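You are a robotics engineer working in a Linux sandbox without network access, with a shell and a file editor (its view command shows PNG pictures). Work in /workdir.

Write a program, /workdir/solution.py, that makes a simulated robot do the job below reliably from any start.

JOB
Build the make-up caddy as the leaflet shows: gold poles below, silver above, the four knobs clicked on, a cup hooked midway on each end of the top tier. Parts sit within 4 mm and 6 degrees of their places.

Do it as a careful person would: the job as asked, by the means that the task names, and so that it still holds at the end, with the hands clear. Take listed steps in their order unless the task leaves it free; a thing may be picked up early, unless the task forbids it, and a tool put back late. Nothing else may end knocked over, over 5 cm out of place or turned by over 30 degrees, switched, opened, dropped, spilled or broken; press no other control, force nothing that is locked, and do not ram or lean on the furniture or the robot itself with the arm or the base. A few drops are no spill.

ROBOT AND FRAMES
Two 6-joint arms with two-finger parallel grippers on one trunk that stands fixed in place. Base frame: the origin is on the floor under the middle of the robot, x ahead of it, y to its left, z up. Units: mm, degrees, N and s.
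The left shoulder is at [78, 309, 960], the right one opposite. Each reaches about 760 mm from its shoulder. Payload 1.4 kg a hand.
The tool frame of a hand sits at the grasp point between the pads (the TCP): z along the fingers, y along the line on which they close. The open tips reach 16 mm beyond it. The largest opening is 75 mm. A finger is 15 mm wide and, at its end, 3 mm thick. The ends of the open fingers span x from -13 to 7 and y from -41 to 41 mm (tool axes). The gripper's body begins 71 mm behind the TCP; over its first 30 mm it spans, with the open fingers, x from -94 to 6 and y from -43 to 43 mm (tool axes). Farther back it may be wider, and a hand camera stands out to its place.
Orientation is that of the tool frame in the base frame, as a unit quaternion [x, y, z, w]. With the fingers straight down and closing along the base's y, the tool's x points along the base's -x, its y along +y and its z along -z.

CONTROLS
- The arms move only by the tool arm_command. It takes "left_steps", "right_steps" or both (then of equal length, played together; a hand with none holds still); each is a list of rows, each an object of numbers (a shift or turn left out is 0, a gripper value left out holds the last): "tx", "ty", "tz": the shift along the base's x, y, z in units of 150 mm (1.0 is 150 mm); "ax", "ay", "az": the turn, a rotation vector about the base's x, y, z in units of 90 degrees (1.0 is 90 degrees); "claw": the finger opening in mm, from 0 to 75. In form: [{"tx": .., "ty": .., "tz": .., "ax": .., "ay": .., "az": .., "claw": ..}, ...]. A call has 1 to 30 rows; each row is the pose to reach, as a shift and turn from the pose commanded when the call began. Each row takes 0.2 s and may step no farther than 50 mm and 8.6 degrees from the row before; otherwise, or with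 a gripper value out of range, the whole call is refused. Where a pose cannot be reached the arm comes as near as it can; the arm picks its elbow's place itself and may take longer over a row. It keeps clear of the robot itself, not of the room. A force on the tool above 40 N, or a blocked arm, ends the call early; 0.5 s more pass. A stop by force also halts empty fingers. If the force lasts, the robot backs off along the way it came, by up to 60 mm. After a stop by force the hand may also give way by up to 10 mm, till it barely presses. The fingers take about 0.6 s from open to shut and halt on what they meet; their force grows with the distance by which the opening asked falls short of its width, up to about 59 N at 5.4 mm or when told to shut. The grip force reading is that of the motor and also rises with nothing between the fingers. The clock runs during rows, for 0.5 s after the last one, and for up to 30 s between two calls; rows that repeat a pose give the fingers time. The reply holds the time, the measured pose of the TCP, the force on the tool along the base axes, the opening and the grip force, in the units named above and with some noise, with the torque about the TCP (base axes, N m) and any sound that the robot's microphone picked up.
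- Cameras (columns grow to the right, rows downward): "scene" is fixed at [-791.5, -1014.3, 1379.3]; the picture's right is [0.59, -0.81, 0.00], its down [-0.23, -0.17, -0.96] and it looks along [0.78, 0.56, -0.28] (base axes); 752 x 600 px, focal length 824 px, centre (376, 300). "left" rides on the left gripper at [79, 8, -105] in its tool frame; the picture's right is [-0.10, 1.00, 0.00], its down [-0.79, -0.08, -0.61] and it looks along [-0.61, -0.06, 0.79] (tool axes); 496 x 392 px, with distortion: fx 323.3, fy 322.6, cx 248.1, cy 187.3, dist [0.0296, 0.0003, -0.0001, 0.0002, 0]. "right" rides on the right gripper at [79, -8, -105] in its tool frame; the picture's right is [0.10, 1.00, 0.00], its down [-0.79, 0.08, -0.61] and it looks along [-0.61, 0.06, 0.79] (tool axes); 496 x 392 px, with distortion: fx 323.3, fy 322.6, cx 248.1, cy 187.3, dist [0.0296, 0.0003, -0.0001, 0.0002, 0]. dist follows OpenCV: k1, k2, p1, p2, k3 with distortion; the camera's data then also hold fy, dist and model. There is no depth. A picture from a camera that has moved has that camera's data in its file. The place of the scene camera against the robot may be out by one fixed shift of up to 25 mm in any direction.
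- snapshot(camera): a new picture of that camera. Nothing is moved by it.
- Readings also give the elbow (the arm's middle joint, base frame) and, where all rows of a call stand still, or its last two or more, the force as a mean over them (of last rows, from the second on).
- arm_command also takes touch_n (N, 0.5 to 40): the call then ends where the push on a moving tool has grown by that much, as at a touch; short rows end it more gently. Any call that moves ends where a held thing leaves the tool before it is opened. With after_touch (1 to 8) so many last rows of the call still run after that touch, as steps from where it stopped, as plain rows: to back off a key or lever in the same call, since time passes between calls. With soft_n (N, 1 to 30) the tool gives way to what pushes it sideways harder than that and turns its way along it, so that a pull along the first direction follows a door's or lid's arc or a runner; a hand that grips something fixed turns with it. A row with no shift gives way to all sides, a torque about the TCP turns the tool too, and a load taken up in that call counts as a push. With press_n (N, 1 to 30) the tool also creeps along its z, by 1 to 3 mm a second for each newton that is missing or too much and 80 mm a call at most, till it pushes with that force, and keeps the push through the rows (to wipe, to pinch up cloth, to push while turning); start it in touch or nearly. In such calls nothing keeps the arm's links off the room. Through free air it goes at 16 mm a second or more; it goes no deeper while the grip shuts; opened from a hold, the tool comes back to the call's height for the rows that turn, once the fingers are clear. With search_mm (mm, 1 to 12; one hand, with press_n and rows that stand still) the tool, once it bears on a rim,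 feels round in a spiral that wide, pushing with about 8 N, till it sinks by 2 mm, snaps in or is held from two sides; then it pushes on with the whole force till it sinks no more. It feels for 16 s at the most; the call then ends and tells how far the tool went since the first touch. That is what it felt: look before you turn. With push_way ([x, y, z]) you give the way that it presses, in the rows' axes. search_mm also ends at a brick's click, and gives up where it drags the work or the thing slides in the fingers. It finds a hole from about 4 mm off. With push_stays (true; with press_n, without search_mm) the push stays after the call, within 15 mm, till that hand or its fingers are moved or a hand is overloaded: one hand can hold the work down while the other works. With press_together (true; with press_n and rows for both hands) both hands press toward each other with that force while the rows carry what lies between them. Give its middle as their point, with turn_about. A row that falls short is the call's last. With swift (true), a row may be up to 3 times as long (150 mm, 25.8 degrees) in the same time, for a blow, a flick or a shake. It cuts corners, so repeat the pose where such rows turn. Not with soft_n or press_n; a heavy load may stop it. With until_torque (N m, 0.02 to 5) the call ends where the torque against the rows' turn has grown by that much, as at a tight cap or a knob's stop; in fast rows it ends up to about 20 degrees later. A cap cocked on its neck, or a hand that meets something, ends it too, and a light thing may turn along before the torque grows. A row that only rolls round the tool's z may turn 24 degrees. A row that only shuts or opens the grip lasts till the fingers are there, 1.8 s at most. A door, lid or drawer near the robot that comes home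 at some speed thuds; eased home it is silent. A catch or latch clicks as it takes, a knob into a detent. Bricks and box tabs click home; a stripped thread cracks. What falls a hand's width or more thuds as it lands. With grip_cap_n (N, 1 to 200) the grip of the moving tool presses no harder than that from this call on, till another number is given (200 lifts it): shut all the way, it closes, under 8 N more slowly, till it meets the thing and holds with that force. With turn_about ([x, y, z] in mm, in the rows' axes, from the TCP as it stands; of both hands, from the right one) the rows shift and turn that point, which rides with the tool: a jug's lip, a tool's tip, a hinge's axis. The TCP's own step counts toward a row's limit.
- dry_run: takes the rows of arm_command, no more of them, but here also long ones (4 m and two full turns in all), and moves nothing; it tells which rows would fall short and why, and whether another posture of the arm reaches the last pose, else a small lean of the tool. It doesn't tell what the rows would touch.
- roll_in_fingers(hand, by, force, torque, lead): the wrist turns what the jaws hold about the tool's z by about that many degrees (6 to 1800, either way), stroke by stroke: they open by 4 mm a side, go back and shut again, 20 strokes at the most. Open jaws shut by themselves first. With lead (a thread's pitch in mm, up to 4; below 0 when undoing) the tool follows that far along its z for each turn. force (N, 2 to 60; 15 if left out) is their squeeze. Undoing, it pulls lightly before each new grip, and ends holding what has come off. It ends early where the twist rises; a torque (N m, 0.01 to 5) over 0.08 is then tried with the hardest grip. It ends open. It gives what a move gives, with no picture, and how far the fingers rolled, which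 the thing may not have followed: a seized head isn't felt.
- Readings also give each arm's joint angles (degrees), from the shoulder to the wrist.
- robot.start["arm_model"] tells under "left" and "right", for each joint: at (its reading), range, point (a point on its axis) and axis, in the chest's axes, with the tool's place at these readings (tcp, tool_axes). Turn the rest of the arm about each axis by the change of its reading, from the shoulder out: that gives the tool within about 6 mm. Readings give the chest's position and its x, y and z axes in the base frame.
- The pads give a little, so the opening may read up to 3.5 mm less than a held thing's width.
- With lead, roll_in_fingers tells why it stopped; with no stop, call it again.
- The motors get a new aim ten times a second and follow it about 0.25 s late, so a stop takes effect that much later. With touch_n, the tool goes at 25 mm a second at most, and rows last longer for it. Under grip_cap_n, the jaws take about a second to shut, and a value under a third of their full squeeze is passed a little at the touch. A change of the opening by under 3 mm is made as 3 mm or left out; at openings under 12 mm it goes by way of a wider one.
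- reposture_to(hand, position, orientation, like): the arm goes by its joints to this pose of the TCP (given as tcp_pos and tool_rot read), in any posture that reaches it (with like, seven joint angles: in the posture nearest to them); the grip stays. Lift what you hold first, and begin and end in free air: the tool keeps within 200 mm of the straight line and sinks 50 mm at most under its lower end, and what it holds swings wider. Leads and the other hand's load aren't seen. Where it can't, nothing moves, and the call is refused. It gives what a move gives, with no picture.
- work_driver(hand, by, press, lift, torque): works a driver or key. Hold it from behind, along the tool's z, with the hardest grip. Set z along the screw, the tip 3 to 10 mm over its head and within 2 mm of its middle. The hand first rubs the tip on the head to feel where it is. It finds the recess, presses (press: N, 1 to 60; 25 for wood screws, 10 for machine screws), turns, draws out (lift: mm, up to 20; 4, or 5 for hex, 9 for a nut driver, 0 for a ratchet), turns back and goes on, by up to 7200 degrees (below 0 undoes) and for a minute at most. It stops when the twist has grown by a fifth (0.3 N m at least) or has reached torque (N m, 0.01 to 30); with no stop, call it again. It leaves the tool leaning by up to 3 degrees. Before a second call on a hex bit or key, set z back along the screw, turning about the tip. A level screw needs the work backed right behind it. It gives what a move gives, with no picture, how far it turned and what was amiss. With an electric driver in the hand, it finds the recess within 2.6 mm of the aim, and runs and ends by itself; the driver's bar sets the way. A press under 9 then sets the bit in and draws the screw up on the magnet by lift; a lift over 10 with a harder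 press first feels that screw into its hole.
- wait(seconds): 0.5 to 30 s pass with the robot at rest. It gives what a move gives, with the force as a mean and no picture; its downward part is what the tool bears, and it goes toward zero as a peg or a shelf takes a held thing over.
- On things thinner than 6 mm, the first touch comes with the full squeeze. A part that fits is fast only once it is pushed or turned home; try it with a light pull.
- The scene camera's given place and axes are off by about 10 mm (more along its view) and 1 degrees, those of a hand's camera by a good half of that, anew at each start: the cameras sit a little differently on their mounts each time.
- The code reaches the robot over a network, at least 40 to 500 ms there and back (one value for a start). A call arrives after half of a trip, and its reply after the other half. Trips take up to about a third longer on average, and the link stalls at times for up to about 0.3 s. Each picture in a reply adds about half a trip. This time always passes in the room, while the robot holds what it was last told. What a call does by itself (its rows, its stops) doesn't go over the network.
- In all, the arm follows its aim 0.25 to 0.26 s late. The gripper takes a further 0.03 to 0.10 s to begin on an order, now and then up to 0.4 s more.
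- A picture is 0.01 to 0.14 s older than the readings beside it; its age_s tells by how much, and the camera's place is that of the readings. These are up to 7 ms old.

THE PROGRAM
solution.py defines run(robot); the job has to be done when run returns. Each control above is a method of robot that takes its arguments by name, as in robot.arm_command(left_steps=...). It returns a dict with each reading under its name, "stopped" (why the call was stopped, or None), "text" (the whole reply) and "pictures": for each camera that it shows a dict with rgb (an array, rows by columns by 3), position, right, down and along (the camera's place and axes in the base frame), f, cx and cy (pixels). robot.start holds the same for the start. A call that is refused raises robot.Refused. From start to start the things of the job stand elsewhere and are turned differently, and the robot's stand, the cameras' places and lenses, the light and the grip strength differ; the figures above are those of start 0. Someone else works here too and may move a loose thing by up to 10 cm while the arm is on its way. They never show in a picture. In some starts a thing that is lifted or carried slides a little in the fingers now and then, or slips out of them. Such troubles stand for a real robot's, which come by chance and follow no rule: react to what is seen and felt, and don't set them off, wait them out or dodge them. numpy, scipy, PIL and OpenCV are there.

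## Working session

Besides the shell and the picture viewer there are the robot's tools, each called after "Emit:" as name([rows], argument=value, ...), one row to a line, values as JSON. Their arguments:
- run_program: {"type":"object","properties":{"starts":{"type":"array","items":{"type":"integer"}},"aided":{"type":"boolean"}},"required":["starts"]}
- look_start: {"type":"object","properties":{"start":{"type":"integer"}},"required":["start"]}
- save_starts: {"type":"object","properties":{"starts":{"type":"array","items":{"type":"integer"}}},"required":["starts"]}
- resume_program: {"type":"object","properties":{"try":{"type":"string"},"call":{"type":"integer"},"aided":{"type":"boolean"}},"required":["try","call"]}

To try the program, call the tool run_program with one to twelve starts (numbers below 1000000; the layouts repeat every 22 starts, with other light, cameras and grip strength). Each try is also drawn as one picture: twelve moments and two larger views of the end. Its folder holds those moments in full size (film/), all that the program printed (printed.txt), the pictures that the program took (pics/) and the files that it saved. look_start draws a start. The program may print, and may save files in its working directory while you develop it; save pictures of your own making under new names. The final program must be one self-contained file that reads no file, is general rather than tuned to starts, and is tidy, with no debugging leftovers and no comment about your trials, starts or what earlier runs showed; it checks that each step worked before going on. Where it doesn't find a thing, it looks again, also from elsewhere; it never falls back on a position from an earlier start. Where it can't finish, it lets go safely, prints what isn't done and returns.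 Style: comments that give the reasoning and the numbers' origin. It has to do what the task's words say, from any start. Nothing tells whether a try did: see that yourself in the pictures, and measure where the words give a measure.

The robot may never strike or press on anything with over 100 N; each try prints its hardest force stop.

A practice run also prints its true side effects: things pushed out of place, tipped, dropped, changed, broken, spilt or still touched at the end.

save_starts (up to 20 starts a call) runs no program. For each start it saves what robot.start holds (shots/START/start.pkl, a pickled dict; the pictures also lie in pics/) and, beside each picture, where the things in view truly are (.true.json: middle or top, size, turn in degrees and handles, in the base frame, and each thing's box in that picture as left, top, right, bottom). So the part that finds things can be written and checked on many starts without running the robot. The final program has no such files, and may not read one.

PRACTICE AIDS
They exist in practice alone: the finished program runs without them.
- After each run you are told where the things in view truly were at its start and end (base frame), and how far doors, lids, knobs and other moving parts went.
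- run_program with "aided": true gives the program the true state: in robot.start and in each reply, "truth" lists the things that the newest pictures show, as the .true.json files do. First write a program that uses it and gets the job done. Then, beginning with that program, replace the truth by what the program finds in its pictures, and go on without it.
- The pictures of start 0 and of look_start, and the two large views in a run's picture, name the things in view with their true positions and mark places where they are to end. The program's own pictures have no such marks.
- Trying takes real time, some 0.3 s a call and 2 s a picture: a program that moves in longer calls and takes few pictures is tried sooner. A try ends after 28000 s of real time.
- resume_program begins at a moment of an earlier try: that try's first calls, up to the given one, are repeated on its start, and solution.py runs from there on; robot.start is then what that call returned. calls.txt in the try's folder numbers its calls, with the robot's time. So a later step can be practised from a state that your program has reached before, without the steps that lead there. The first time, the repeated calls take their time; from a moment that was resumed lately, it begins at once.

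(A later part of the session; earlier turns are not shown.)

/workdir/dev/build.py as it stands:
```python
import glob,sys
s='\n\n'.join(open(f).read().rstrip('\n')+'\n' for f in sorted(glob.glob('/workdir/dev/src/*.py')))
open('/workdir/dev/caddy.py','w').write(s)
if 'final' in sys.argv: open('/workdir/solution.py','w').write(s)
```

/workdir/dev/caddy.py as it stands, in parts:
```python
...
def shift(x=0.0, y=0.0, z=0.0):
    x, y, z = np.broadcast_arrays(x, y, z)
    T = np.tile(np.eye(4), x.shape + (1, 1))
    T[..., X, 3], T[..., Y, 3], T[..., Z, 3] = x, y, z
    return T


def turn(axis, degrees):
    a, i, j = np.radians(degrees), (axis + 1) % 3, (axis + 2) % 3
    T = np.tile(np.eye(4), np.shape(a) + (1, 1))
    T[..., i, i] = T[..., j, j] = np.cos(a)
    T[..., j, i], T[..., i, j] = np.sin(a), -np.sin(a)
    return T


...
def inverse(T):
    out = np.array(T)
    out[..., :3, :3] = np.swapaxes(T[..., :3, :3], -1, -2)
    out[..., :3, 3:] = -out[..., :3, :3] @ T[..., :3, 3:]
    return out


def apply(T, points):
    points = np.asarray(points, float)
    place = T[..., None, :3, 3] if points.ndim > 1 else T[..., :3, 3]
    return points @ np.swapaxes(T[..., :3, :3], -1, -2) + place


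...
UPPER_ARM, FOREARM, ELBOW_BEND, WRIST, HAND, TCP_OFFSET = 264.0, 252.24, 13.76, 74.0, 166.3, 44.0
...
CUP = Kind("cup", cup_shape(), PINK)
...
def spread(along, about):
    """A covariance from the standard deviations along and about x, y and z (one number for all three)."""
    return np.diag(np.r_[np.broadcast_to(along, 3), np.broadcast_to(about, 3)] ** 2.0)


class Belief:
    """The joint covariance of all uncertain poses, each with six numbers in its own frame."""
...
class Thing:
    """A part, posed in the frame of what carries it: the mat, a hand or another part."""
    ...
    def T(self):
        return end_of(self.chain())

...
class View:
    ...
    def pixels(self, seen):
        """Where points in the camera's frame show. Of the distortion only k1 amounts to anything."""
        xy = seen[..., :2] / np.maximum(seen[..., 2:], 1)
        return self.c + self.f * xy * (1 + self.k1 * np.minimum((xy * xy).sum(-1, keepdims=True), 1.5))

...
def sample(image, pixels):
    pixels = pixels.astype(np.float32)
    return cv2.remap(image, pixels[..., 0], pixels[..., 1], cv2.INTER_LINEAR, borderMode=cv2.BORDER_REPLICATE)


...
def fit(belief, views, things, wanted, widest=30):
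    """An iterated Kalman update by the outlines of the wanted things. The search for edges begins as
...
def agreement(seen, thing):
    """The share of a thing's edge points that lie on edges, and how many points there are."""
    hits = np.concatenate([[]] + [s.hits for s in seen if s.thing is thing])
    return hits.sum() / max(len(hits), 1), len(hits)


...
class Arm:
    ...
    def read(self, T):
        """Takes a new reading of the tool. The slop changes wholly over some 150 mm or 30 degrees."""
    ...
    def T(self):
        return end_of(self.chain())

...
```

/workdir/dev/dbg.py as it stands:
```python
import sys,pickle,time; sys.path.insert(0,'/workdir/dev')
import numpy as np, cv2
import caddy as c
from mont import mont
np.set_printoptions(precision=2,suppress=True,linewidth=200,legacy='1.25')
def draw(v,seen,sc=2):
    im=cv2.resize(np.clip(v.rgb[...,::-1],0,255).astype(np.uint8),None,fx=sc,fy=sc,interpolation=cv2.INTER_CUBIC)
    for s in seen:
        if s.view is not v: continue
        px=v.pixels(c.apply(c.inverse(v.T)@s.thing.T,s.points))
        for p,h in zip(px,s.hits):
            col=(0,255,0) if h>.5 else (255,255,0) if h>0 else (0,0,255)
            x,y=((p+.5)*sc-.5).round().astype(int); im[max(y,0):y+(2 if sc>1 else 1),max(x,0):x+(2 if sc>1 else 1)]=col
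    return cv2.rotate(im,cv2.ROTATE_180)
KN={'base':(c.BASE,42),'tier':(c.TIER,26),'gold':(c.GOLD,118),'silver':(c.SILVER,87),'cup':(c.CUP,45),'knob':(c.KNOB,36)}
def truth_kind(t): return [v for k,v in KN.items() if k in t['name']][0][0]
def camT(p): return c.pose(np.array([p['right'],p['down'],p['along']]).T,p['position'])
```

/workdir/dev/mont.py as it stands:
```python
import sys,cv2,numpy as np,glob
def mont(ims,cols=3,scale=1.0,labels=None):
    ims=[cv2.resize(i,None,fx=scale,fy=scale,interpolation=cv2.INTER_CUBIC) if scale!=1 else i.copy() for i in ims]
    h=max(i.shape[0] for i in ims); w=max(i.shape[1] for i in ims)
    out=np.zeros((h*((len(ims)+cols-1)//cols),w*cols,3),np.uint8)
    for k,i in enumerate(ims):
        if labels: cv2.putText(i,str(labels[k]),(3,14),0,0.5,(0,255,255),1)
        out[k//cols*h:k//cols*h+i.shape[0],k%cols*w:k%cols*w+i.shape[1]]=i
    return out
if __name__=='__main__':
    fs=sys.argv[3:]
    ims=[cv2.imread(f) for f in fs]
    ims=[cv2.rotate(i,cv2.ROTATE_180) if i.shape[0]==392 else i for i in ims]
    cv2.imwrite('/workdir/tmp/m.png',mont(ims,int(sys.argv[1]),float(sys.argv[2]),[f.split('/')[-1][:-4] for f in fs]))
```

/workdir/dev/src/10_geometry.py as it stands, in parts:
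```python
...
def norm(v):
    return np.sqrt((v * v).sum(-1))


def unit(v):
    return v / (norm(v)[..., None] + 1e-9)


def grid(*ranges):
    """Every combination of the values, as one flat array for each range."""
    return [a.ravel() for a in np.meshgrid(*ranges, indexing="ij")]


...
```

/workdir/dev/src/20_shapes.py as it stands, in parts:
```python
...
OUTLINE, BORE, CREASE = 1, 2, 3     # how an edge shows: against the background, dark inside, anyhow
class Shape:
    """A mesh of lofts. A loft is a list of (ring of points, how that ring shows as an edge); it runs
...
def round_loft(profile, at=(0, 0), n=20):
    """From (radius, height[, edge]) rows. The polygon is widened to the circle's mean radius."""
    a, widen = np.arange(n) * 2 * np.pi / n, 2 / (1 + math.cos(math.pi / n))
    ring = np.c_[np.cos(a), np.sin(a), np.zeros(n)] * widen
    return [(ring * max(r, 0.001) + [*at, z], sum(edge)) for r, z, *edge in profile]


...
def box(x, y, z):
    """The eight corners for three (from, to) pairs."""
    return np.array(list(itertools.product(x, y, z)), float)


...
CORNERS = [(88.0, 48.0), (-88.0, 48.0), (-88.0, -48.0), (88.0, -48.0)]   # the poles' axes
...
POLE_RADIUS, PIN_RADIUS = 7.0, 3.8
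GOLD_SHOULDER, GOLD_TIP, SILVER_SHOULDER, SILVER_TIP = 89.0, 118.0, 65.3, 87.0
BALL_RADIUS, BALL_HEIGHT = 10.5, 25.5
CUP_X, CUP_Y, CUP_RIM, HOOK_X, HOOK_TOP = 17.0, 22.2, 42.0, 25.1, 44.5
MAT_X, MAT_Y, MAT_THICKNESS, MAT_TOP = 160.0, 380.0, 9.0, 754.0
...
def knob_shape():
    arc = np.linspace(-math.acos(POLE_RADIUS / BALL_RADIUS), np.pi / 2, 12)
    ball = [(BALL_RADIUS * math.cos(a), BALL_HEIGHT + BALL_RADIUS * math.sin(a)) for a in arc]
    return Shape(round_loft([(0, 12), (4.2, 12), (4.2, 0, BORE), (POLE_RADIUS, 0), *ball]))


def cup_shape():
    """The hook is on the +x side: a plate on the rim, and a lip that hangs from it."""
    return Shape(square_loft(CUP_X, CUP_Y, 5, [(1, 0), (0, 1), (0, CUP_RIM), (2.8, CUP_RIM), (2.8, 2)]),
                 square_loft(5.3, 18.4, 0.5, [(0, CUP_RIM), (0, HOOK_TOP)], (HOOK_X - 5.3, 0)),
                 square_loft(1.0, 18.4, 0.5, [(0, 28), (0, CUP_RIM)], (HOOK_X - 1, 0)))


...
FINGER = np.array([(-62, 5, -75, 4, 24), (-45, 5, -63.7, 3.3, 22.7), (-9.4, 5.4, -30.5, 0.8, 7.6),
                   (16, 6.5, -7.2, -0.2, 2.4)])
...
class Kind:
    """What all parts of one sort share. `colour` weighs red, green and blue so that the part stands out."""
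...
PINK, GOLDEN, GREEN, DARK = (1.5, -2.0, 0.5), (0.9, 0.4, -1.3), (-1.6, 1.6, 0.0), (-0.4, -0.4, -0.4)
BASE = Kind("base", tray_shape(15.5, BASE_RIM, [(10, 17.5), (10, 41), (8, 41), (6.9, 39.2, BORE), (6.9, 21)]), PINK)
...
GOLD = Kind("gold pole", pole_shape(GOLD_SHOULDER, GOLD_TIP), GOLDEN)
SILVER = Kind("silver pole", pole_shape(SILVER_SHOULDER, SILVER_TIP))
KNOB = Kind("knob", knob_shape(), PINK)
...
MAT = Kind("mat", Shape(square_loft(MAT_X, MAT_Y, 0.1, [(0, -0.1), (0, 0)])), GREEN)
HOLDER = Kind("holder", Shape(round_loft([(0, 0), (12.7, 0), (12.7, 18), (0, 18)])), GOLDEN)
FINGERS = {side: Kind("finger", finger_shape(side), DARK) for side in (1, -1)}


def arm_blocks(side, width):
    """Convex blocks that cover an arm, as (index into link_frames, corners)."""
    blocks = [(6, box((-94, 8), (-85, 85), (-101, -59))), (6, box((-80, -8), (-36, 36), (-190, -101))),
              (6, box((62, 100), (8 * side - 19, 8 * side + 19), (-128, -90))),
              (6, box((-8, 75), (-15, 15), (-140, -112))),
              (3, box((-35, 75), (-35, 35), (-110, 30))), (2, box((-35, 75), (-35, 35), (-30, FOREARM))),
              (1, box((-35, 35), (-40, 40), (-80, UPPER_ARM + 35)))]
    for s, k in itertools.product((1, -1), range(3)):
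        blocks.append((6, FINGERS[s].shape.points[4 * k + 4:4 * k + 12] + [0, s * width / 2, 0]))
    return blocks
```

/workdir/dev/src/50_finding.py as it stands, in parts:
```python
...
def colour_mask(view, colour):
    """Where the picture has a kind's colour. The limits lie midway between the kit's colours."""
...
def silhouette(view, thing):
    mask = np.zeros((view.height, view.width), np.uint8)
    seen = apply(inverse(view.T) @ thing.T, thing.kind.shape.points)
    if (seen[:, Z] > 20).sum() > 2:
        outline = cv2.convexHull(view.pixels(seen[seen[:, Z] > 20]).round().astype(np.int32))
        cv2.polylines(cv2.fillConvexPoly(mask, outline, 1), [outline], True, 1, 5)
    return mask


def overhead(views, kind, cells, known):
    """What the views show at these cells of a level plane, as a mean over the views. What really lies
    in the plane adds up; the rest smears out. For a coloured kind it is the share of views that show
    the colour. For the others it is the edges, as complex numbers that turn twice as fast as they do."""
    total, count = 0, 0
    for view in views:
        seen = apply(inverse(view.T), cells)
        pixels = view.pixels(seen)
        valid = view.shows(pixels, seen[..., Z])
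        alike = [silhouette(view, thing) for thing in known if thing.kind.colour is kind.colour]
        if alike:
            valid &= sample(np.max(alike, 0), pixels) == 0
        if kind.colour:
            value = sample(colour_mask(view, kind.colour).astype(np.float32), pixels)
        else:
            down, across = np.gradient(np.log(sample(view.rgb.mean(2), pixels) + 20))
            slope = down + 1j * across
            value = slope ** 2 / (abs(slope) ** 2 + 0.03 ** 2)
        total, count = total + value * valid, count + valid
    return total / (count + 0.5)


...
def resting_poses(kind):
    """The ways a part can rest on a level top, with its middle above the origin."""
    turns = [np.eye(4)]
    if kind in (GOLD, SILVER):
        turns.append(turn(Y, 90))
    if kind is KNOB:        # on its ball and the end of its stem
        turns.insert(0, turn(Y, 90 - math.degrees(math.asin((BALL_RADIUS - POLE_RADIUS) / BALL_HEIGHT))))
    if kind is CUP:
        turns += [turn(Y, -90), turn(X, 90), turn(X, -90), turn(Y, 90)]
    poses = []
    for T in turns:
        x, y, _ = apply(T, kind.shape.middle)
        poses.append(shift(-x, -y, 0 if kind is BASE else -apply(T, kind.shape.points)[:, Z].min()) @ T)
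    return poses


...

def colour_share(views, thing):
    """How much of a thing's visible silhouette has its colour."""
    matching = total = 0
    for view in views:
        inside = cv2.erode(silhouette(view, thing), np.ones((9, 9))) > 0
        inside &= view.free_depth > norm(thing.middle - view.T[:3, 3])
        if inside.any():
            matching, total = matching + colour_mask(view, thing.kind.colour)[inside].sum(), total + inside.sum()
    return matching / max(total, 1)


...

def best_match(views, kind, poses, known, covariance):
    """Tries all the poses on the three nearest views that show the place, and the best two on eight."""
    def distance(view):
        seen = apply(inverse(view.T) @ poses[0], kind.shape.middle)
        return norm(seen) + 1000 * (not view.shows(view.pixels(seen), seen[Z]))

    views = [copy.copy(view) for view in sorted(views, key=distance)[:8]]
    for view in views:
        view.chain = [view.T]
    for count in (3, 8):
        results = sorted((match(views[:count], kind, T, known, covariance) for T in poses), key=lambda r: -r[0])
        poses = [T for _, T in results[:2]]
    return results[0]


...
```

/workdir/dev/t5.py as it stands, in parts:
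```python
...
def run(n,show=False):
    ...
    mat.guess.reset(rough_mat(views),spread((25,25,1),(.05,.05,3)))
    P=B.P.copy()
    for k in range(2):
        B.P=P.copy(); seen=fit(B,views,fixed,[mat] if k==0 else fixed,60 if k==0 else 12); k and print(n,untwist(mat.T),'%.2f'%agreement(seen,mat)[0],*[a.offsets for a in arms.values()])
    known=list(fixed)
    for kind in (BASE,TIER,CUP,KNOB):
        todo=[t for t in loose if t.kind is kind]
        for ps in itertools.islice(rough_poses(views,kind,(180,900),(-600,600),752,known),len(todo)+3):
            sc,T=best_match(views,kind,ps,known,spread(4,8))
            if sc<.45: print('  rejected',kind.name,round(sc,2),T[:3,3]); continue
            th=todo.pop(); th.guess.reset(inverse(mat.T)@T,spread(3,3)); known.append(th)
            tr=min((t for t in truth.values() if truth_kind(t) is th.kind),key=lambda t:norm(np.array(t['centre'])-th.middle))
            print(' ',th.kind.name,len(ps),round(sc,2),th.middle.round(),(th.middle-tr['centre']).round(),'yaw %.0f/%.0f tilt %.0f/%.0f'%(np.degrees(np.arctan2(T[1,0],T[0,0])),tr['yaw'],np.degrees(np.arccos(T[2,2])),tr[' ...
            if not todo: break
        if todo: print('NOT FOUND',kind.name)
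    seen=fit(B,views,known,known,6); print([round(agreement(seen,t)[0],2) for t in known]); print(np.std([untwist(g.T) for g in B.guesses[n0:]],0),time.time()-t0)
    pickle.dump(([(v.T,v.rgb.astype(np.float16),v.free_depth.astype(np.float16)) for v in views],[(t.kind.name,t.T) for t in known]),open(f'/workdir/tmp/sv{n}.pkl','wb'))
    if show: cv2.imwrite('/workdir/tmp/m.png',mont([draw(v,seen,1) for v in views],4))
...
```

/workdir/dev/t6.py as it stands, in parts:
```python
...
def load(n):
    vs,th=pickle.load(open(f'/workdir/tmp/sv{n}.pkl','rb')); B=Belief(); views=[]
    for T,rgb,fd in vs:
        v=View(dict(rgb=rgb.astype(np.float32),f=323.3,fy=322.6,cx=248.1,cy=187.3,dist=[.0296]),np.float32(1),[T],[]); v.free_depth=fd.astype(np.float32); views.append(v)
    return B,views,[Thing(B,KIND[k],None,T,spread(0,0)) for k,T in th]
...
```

```bash
cd /workdir/dev; sed -i "s/def truth_kind(t): return .*/def truth_kind(t): return ([v[0] for k,v in KN.items() if k in t['name']]+[None])[0]/" dbg.py; export OMP_NUM_THREADS=1; (python3 t5.py 2 3 > /tmp/o1 2>&1 &  python3 t5.py 6 7 > /tmp/o2 2>&1; wait); grep -v '^\[' /tmp/o1 | head -11; python3 t6.py; python3 -c "
import json
for n in (0,2):
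  for t in json.load(open(f'/workdir/shots/{n}/pics/000_scene.true.json'))['things']:
    if 'knob' in t['name'] or (n==2 and 'pole' not in t['name']): print(t)
" | cut -c1-200
```

```text
2 [422.12 -12.46 754.46  -0.03   0.08  -1.89] 0.51 [-0.8  -0.46 -0.59 -3.26 -0.38  4.42] [-0.93 -0.54 -0.53 -1.22 -0.68 -0.88]
  base 1 0.74 [519.  12. 779.] [ 12. -10.   8.] yaw 1/-179 tilt 3/3 4.6
  tier 1 0.85 [515. 250. 767.] [15. -9. -0.] yaw 88/-91 tilt 2/0 6.6
  tier 1 0.72 [ 539. -335.  766.] [  7. -10.  -1.] yaw 88/89 tilt 1/0 6.9
  cup 20 0.76 [ 362. -357.  777.] [ 7. -8.  1.] yaw 165/75 tilt 1/0 9.5
  rejected cup 0.28 [ 757.82 -410.86  752.  ]
  rejected cup 0.4 [ 734.75 -426.07  789.03]
  rejected cup 0 [259.92 261.4  776.78]
  rejected cup 0 [404.19 160.79 757.97]
NOT FOUND cup
  knob 8 0.6 [396. 153. 765.] [14. -8.  1.] yaw -6/132 tilt 85/83 15.1
8
[10.57  7.9  25.62 -1.  ]
[10.57  7.9  25.62 -1.  ]
[10.57  7.9  25.62 -1.  ]
[10.57  7.9  25.62 -1.  ]
[10.57  7.9  25.62 -1.  ]
[(-3, 0.36), (0, -0.17), (3, 0.06), (6, 0.06), (9, 0.11), (12, 0.13), (15, 0.18), (18, 0.02), (21, 0.05), (24, -0.18), (27, 0.14), (30, -0.05), (33, 0.06)] 0.2432686851988688
{'name': 'pink ball knob', 'centre': [476.0, 131.0, 764.0], 'size': [21.0, 21.0, 36.0], 'yaw': 63.0, 'tilt': 83, 'foot_top_z': [751.0, 776.0], 'box': [281, 338, 293, 349]}
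{'name': 'pink ball knob', 'centre': [538.0, 128.0, 764.0], 'size': [21.0, 21.0, 36.0], 'yaw': 119.0, 'tilt': 83, 'foot_top_z': [751.0, 776.0], 'box': [297, 333, 304, 340]}
{'name': 'pink ball knob', 'centre': [526.0, -200.0, 764.0], 'size': [21.0, 21.0, 36.0], 'yaw': -10.0, 'tilt': 83, 'foot_top_z': [751.0, 776.0], 'box': [421, 364, 437, 375]}
{'name': 'pink caddy base', 'centre': [507.0, 22.0, 771.0], 'size': [200.0, 120.0, 42.0], 'yaw': -179.0, 'tilt': 3, 'foot_top_z': [745.0, 797.0], 'box': [330, 303, 452, 355]}
{'name': 'white caddy tier', 'centre': [500.0, 259.0, 767.0], 'size': [200.0, 120.0, 26.0], 'yaw': -91.0, 'tilt': 0, 'foot_top_z': [754.0, 780.0], 'box': [331, 259, 402, 306]}
{'name': 'white caddy tier', 'centre': [532.0, -325.0, 767.0], 'size': [200.0, 120.0, 26.0], 'yaw': 89.0, 'tilt': 0, 'foot_top_z': [754.0, 780.0], 'box': [398, 386, 513, 482]}
{'name': 'pink hanging cup', 'centre': [214.0, 240.0, 764.0], 'size': [44.0, 42.0, 45.0], 'yaw': 71.0, 'tilt': 74, 'foot_top_z': [737.0, 790.0], 'box': [208, 283, 239, 310]}
{'name': 'pink hanging cup', 'centre': [355.0, -349.0, 776.0], 'size': [44.0, 42.0, 45.0], 'yaw': 75.0, 'tilt': 0, 'foot_top_z': [754.0, 799.0], 'box': [310, 425, 345, 471]}
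{'name': 'pink ball knob', 'centre': [364.0, 441.0, 755.0], 'size': [21.0, 21.0, 36.0], 'yaw': -87.0, 'tilt': 83, 'foot_top_z': [740.0, 769.0], 'box': [284, 258, 301, 268]}
{'name': 'pink ball knob', 'centre': [382.0, 161.0, 764.0], 'size': [21.0, 21.0, 36.0], 'yaw': 132.0, 'tilt': 83, 'foot_top_z': [751.0, 776.0], 'box': [302, 302, 320, 313]}
{'name': 'pink ball knob', 'centre': [607.0, -159.0, 755.0], 'size': [21.0, 21.0, 36.0], 'yaw': 113.0, 'tilt': 83, 'foot_top_z': [738.0, 772.0], 'box': [459, 371, 482, 387]}
{'name': 'pink ball knob', 'centre': [360.0, -106.0, 764.0], 'size': [21.0, 21.0, 36.0], 'yaw': 137.0, 'tilt': 83, 'foot_top_z': [751.0, 776.0], 'box': [302, 366, 324, 379]}
```

```bash
cd /workdir/dev; cat > /tmp/a.py <<'E'
import sys; sys.path.insert(0,'/workdir/dev')
from dbg import *
from caddy import *
log=pickle.load(open('/workdir/runs/006_start2/log.pkl','rb'))
print({(t['name'],tuple(t['centre']),t['tilt']) for p in log for t in p['truth'] or [] if truth_kind(t) in(None,CUP)})
ims=[cv2.rotate(p['rgb'][...,::-1].copy(),cv2.ROTATE_180) for p in log if p['cam']=='left' and p['tag'] in('survey1','survey6','survey0')]
cv2.imwrite('/workdir/tmp/m.png',mont(ims,3,1))
E
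OMP_NUM_THREADS=1 python3 /tmp/a.py
```

```text
{('caddy leaflet', (801.0, -339.0, 878.0), 0), ('green work board', (410.0, -4.0, 758.0), 0), ('pink hanging cup', (214.0, 240.0, 764.0), 74), ('pink hanging cup', (355.0, -349.0, 776.0), 0)}
```

View /workdir/tmp/m.png

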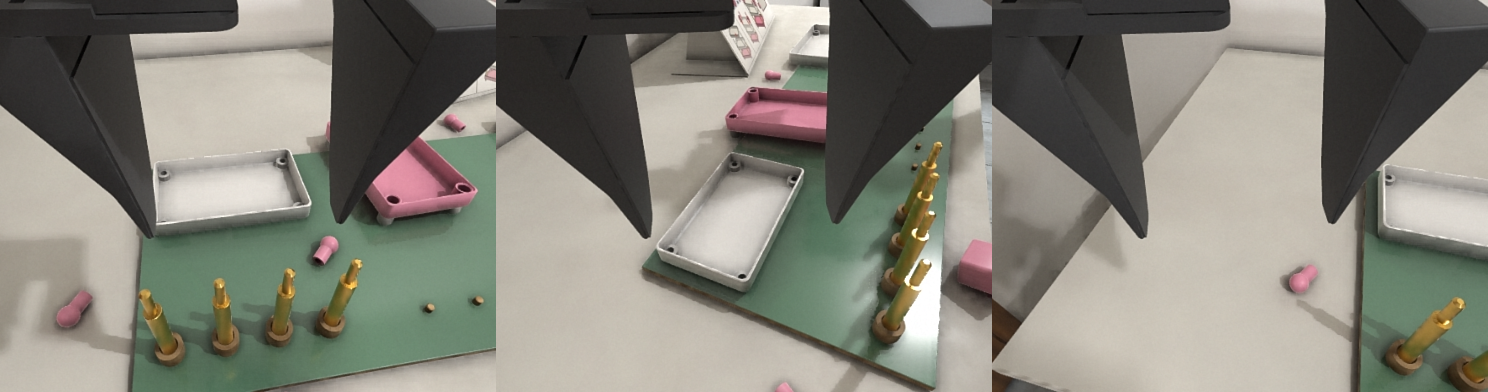

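```bash
cd /workdir/dev; cat > /tmp/a.py <<'E'
import sys,glob,json; sys.path.insert(0,'/workdir/dev')
from dbg import *
from caddy import *
import collections
L=collections.defaultdict(dict)
for d in glob.glob('/workdir/runs/00[456]_start*'):
  n=int(d.split('start')[1])
  for p in pickle.load(open(d+'/log.pkl','rb')):
    for t in p['truth'] or []: L[n][t['name'],tuple(np.round(np.array(t['centre'])/4))]=t
for n in range(20):
  for f in glob.glob(f'/workdir/shots/{n}/pics/*.true.json'):
    for t in json.load(open(f))['things']: L[n][t['name'],tuple(np.round(np.array(t['centre'])/4))]=t
L={n:list(v.values()) for n,v in L.items()}
pickle.dump(L,open('/workdir/tmp/layouts.pkl','wb'))
for n in sorted(L):
    g=[t['centre'] for t in L[n] if 'gold' in t['name']]; s=[t['centre'] for t in L[n] if 'silver' in t['name']]
    d=np.mean(g,0)-np.mean(s,0); yaw=np.degrees(np.arctan2(-d[0],d[1])); M=shift(*(np.mean(g,0)+np.mean(s,0))[:2]/2)@turn(Z,yaw)@shift(x=115)
    print(n,M[:2,3].round(),round(yaw,1),sum('knob' in t['name'] for t in L[n]),[(t['name'][:7],apply(inverse(M),t['centre']).round().tolist(),t['size'],round(t['yaw']-yaw)) for t in L[n] if truth_kind(t) is None and 'board' not in t['name']])
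E
OMP_NUM_THREADS=1 python3 /tmp/a.py
```

```text
0 [536. -38.] -1.5 3 []
1 [453. -80.] -1.9 3 []
2 [410.  -4.] -1.1 4 [('caddy l', [397.0, -327.0, 878.0], [420.0, 193.0, 265.0], -77)]
3 [505.  57.] 2.9 3 []
4 [545. -59.] 2.3 3 []
5 [534.  18.] -1.3 3 []
6 [451. -36.] -1.2 3 []
7 [ 403. -140.] 1.1 4 []
8 [594. -28.] 0.7 3 []
9 [ 396. -119.] 2.1 3 []
10 [ 476. -111.] -2.1 3 []
11 [ 579. -120.] -1.3 4 []
12 [501.  10.] 1.0 3 []
13 [ 560. -101.] -1.1 3 []
14 [ 450. -103.] 2.7 3 []
15 [516. -95.] 0.3 3 []
16 [ 454. -106.] -2.1 3 []
17 [593. -49.] -2.0 4 []
18 [396.  60.] -0.2 3 []
19 [498. -79.] -0.1 3 []
```

```bash
cd /workdir/dev; python3 - <<'E'
p='src/20_shapes.py'; s=open(p).read()
s=s.replace("BALL_RADIUS, BALL_HEIGHT = 10.5, 25.5","BALL_RADIUS, BALL_HEIGHT, STEM_RADIUS = 10.5, 25.5, 7.7")
s=s.replace("arc = np.linspace(-math.acos(POLE_RADIUS / BALL_RADIUS)","arc = np.linspace(-math.acos(STEM_RADIUS / BALL_RADIUS)").replace("(4.2, 0, BORE), (POLE_RADIUS, 0), *ball","(4.2, 0, BORE), (STEM_RADIUS, 0), *ball")
s=s.replace("HOOK_X, HOOK_TOP = 17.0, 22.2, 42.0, 25.1, 44.5","HOOK_X, HOOK_TOP, LIP_END = 17.0, 22.2, 42.0, 25.1, 44.5, 28.0").replace("[(0, 28), (0, CUP_RIM)]","[(0, LIP_END), (0, CUP_RIM)]")
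s=s.replace("box((-94, 8), (-85, 85), (-101, -59))","box((-94, 8), (-55, 55), (-101, -59))")
s=s.replace('''FINGERS = {''','''PEG = Kind("peg", Shape(round_loft([(0, 0), (3.8, 0), (3.8, 8), (0, 8)])), GOLDEN)
FINGERS = {''')
s=s.replace('''

def arm_blocks''','''BALL = unit(np.random.default_rng(0).normal(size=(100, 3)))         # points all over a unit sphere
BASE.skin = np.concatenate([BASE.skin] + [8 * BALL + [x, y, 8] for x, y in CORNERS])    # its grey feet


def arm_blocks''')
s+='''

@functools.cache
def arm_balls(side, width):
    """Balls that fill an arm, as rows of (index into link_frames, x, y, z, radius)."""
    balls = [(6, x, y, -82, 21) for x in (-73, -43, -14) for y in (-28, 0, 28)]
    balls += [(6, -44, 0, -125, 36), (6, -44, 0, -165, 36), (6, 81, 8 * side, -108, 23), (6, 50, 0, -122, 16),
              (6, 20, 0, -125, 16), (3, 0, 0, 0, 45), (3, 0, 0, -70, 42), (3, 45, 0, -70, 42)]
    balls += [(2, -45 * (1 - k / 4), 0, FOREARM * k / 5, 45) for k in range(5)]
    balls += [(1, 0, 0, UPPER_ARM * k / 4, 50) for k in (2, 3, 4)]
    for z in (14.5, 11, 6, 0, -8, -18, -30, -44, -56):
        front, back, inner, outer = (np.interp(z, FINGER[:, 0], FINGER[:, k]) for k in range(1, 5))
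        r = max(1.5, (outer - inner) / 2)
        for x, s in zip(*grid(np.linspace(front - r, back + r, 4 if z > -20 else 5), (1, -1))):
            balls.append((6, x, s * (width / 2 + inner + r), z, r))
    return np.array(balls)
'''
open(p,'w').write(s)
p='src/50_finding.py'; s=open(p).read()
s=s.replace("BALL_RADIUS - POLE_RADIUS","BALL_RADIUS - STEM_RADIUS")
s=s.replace("turn(X, -90), turn(Y, 90)]","turn(X, -90), turn(Y, math.degrees(math.atan2(LIP_END, HOOK_X - CUP_X)))]")
s=s.replace("""        outline = cv2.convexHull(view.pixels(seen[seen[:, Z] > 20]).round().astype(np.int32))
        cv2.polylines(cv2.fillConvexPoly(mask, outline, 1), [outline], True, 1, 5)
    return mask
""","""        cv2.fillConvexPoly(mask, cv2.convexHull(view.pixels(seen[seen[:, Z] > 20]).round().astype(np.int32)), 1)
    return mask


def grown(mask, pixels):
    return cv2.dilate(mask, cv2.getStructuringElement(cv2.MORPH_ELLIPSE, (2 * pixels + 1,) * 2))
""")
s=s.replace("sample(np.max(alike, 0), pixels)","sample(grown(np.max(alike, 0), 3), pixels)")
a=s.index("def colour_share"); b=s.index("def best_match")
s=s[:a]+'''def colour_agreement(views, thing, others):
    """How well a thing's silhouette and the patch of its colour overlap, other things apart."""
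    shared = total = 0
    for view in views:
        inside = silhouette(view, thing)
        counted = (grown(inside, 6) > 0) & (view.free_depth > norm(thing.middle - view.T[:3, 3]))
        if not counted.any():
            continue
        for other in others:
            if other.kind is not MAT and (other.kind.colour is PINK or other.kind in (GOLD, SILVER)) and (
                    norm(other.middle - thing.middle) < 130 + other.kind.shape.radius):
                counted &= grown(silhouette(view, other), 2) == 0
        coloured, inside = colour_mask(view, thing.kind.colour or GREEN)[counted], inside[counted] > 0
        if thing.kind.colour:
            shared, total = shared + (coloured & inside).sum(), total + (coloured | inside).sum()
        else:
            shared, total = shared + (~coloured & inside).sum(), total + inside.sum()
    return shared / max(total, 1) if thing.kind is not SILVER else 1      # silver mirrors the mat


def match(views, kind, T, known, covariance):
    """Fits a part from pose T on, with the cameras held fixed. Gives (merit from 0 to 1, pose)."""
    belief, middle = Belief(), shift(*kind.shape.middle)
    pivot = Thing(belief, kind, None, shift(*(T @ middle)[:3, 3]), covariance)
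    thing = Thing(belief, kind, pivot, inverse(pivot.T) @ T, spread(0, 0))
    share, count = agreement(fit(belief, views, known + [thing], [thing]), thing)
    if any(norm(thing.middle - other.middle) < 0.7 * min(kind.shape.radius, other.kind.shape.radius)
           for other in known if other.kind.shape.radius < 1.5 * kind.shape.radius):
        return 0, thing.T
    return share * count / (count + 10) * colour_agreement(views, thing, known), thing.T


'''+s[b:]
s=s.replace("for count in (3, 8):","for count in (4, 8):").replace("on the three nearest","on the four nearest")
open(p,'w').write(s)
p='t5.py'; s=open(p).read()
s=s.replace("spread(4,8))","spread(4,(5,5,20 if kind in(CUP,KNOB) else 4)))").replace("sc<.45","sc<.4")
s=s.replace("    print([round(agree","    #").replace("print([round(agreement(seen,t)[0],2) for t in known]); ","")
s=s.replace("print(' ',th.kind.name,len(ps),round(sc,2),th.middle.round(),(th.middle-tr['centre']).round(),'yaw %.0f/%.0f tilt %.0f/%.0f'%(np.degrees(np.arctan2(T[1,0],T[0,0])),tr['yaw'],np.degrees(np.arccos(T[2,2])),tr['tilt']),'%.1f'%(time.time()-t0))","print(f\"{th.kind.name} {sc:.2f} dz{th.middle[2]-tr['centre'][2]:.0f} t{np.degrees(np.arccos(T[2,2])):.0f}/{tr['tilt']}\",end='; ')")
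s=s.replace("print('  rejected',kind.name,round(sc,2),T[:3,3])","print('rej %.2f'%sc,end='; ')")
open(p,'w').write(s)
E
python3 build.py; export OMP_NUM_THREADS=1; (python3 t5.py 1 2 3 6 7 > /tmp/o1 2>&1 &  python3 t5.py 8 10 11 16 17 > /tmp/o2 2>&1; wait); cat /tmp/o1 /tmp/o2 | grep -v '^[0-9]* \['
```

```text
base 0.62 dz9 t1/0; tier 0.83 dz-1 t1/0; tier 0.72 dz-3 t3/0; cup 0.61 dz-0 t3/0; cup 0.70 dz0 t2/0; knob 0.51 dz-0 t86/83; rej 0.39; knob 0.73 dz-0 t103/110; rej 0.37; rej 0.20; knob 0.41 dz3 t73/110; rej 0.15; NOT FOUND knob
[0.8  0.75 0.66 0.21 0.12 0.14] 18.974343061447144
base 0.72 dz8 t3/3; tier 0.84 dz-0 t2/0; tier 0.72 dz-1 t1/0; cup 0.66 dz1 t1/0; rej 0.16; rej 0.18; cup 0.45 dz16 t9/74; knob 0.60 dz1 t83/83; knob 0.42 dz-0 t96/83; knob 0.63 dz-0 t82/83; knob 0.76 dz-0 t82/83; [1.01 0.76 0.51 0.15 0.16 0.09] 18.863909006118774
base 0.75 dz10 t0/0; tier 0.75 dz-1 t1/0; tier 0.78 dz-1 t5/4; cup 0.61 dz0 t4/0; cup 0.67 dz0 t1/0; knob 0.56 dz-2 t81/83; knob 0.65 dz2 t82/82; knob 0.65 dz-9 t84/83; knob 0.67 dz0 t83/83; [0.88 0.73 0.41 0.24 0.12 0.12] 18.664952993392944
base 0.50 dz8 t1/0; tier 0.79 dz-0 t1/0; tier 0.61 dz-4 t7/4; cup 0.73 dz1 t1/0; cup 0.68 dz0 t2/0; knob 0.47 dz1 t89/83; knob 0.50 dz8 t80/82; knob 0.57 dz-0 t83/82; knob 0.62 dz-0 t85/83; [0.64 0.79 0.49 0.23 0.13 0.11] 19.939024448394775
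base 0.62 dz7 t1/0; tier 0.80 dz-1 t1/0; tier 0.74 dz-0 t5/4; cup 0.67 dz1 t1/0; cup 0.66 dz1 t4/0; knob 0.50 dz2 t88/83; knob 0.55 dz1 t83/83; rej 0.10; knob 0.50 dz0 t100/107; rej 0.18; rej 0.17; rej 0.00; NOT FOUND knob
[0.9  0.87 0.57 0.18 0.2  0.09] 18.602446794509888
base 0.70 dz8 t1/0; tier 0.80 dz-2 t1/0; rej 0.00; tier 0.81 dz-1 t3/4; cup 0.77 dz1 t1/0; cup 0.75 dz1 t2/0; knob 0.78 dz-3 t62/83; knob 0.68 dz1 t83/83; knob 0.59 dz1 t82/83; knob 0.68 dz1 t84/83; [0.93 0.65 0.5  0.17 0.1  0.07] 20.27432107925415
base 0.73 dz8 t1/0; tier 0.72 dz-1 t2/0; tier 0.83 dz0 t1/0; cup 0.79 dz1 t15/16; cup 0.75 dz1 t1/0; knob 0.62 dz-0 t80/83; knob 0.63 dz1 t83/83; knob 0.52 dz0 t82/83; knob 0.53 dz1 t79/83; [0.77 0.82 0.43 0.22 0.14 0.12] 17.090585231781006
base 0.71 dz8 t2/0; tier 0.81 dz-2 t1/0; tier 0.83 dz0 t1/0; cup 0.72 dz1 t1/0; cup 0.73 dz1 t0/0; knob 0.58 dz1 t80/83; knob 0.61 dz0 t82/83; knob 0.64 dz1 t83/83; rej 0.00; knob 0.63 dz0 t82/83; [0.96 0.8  0.38 0.22 0.13 0.11] 21.382495641708374
base 0.63 dz9 t0/0; tier 0.64 dz-1 t1/0; tier 0.73 dz-0 t2/0; cup 0.66 dz1 t2/0; cup 0.67 dz2 t1/0; knob 0.55 dz1 t80/83; rej 0.33; rej 0.36; knob 0.67 dz0 t83/83; rej 0.00; rej 0.04; rej 0.34; NOT FOUND knob
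[0.77 0.9  0.57 0.2  0.16 0.12] 20.81486177444458
base 0.82 dz9 t0/0; tier 0.69 dz0 t1/0; tier 0.87 dz1 t2/0; cup 0.68 dz2 t1/0; cup 0.72 dz1 t1/0; knob 0.60 dz1 t84/83; knob 0.66 dz0 t81/83; knob 0.65 dz1 t83/83; knob 0.70 dz1 t82/83; [0.79 0.76 0.38 0.21 0.1  0.08] 19.499605417251587
```

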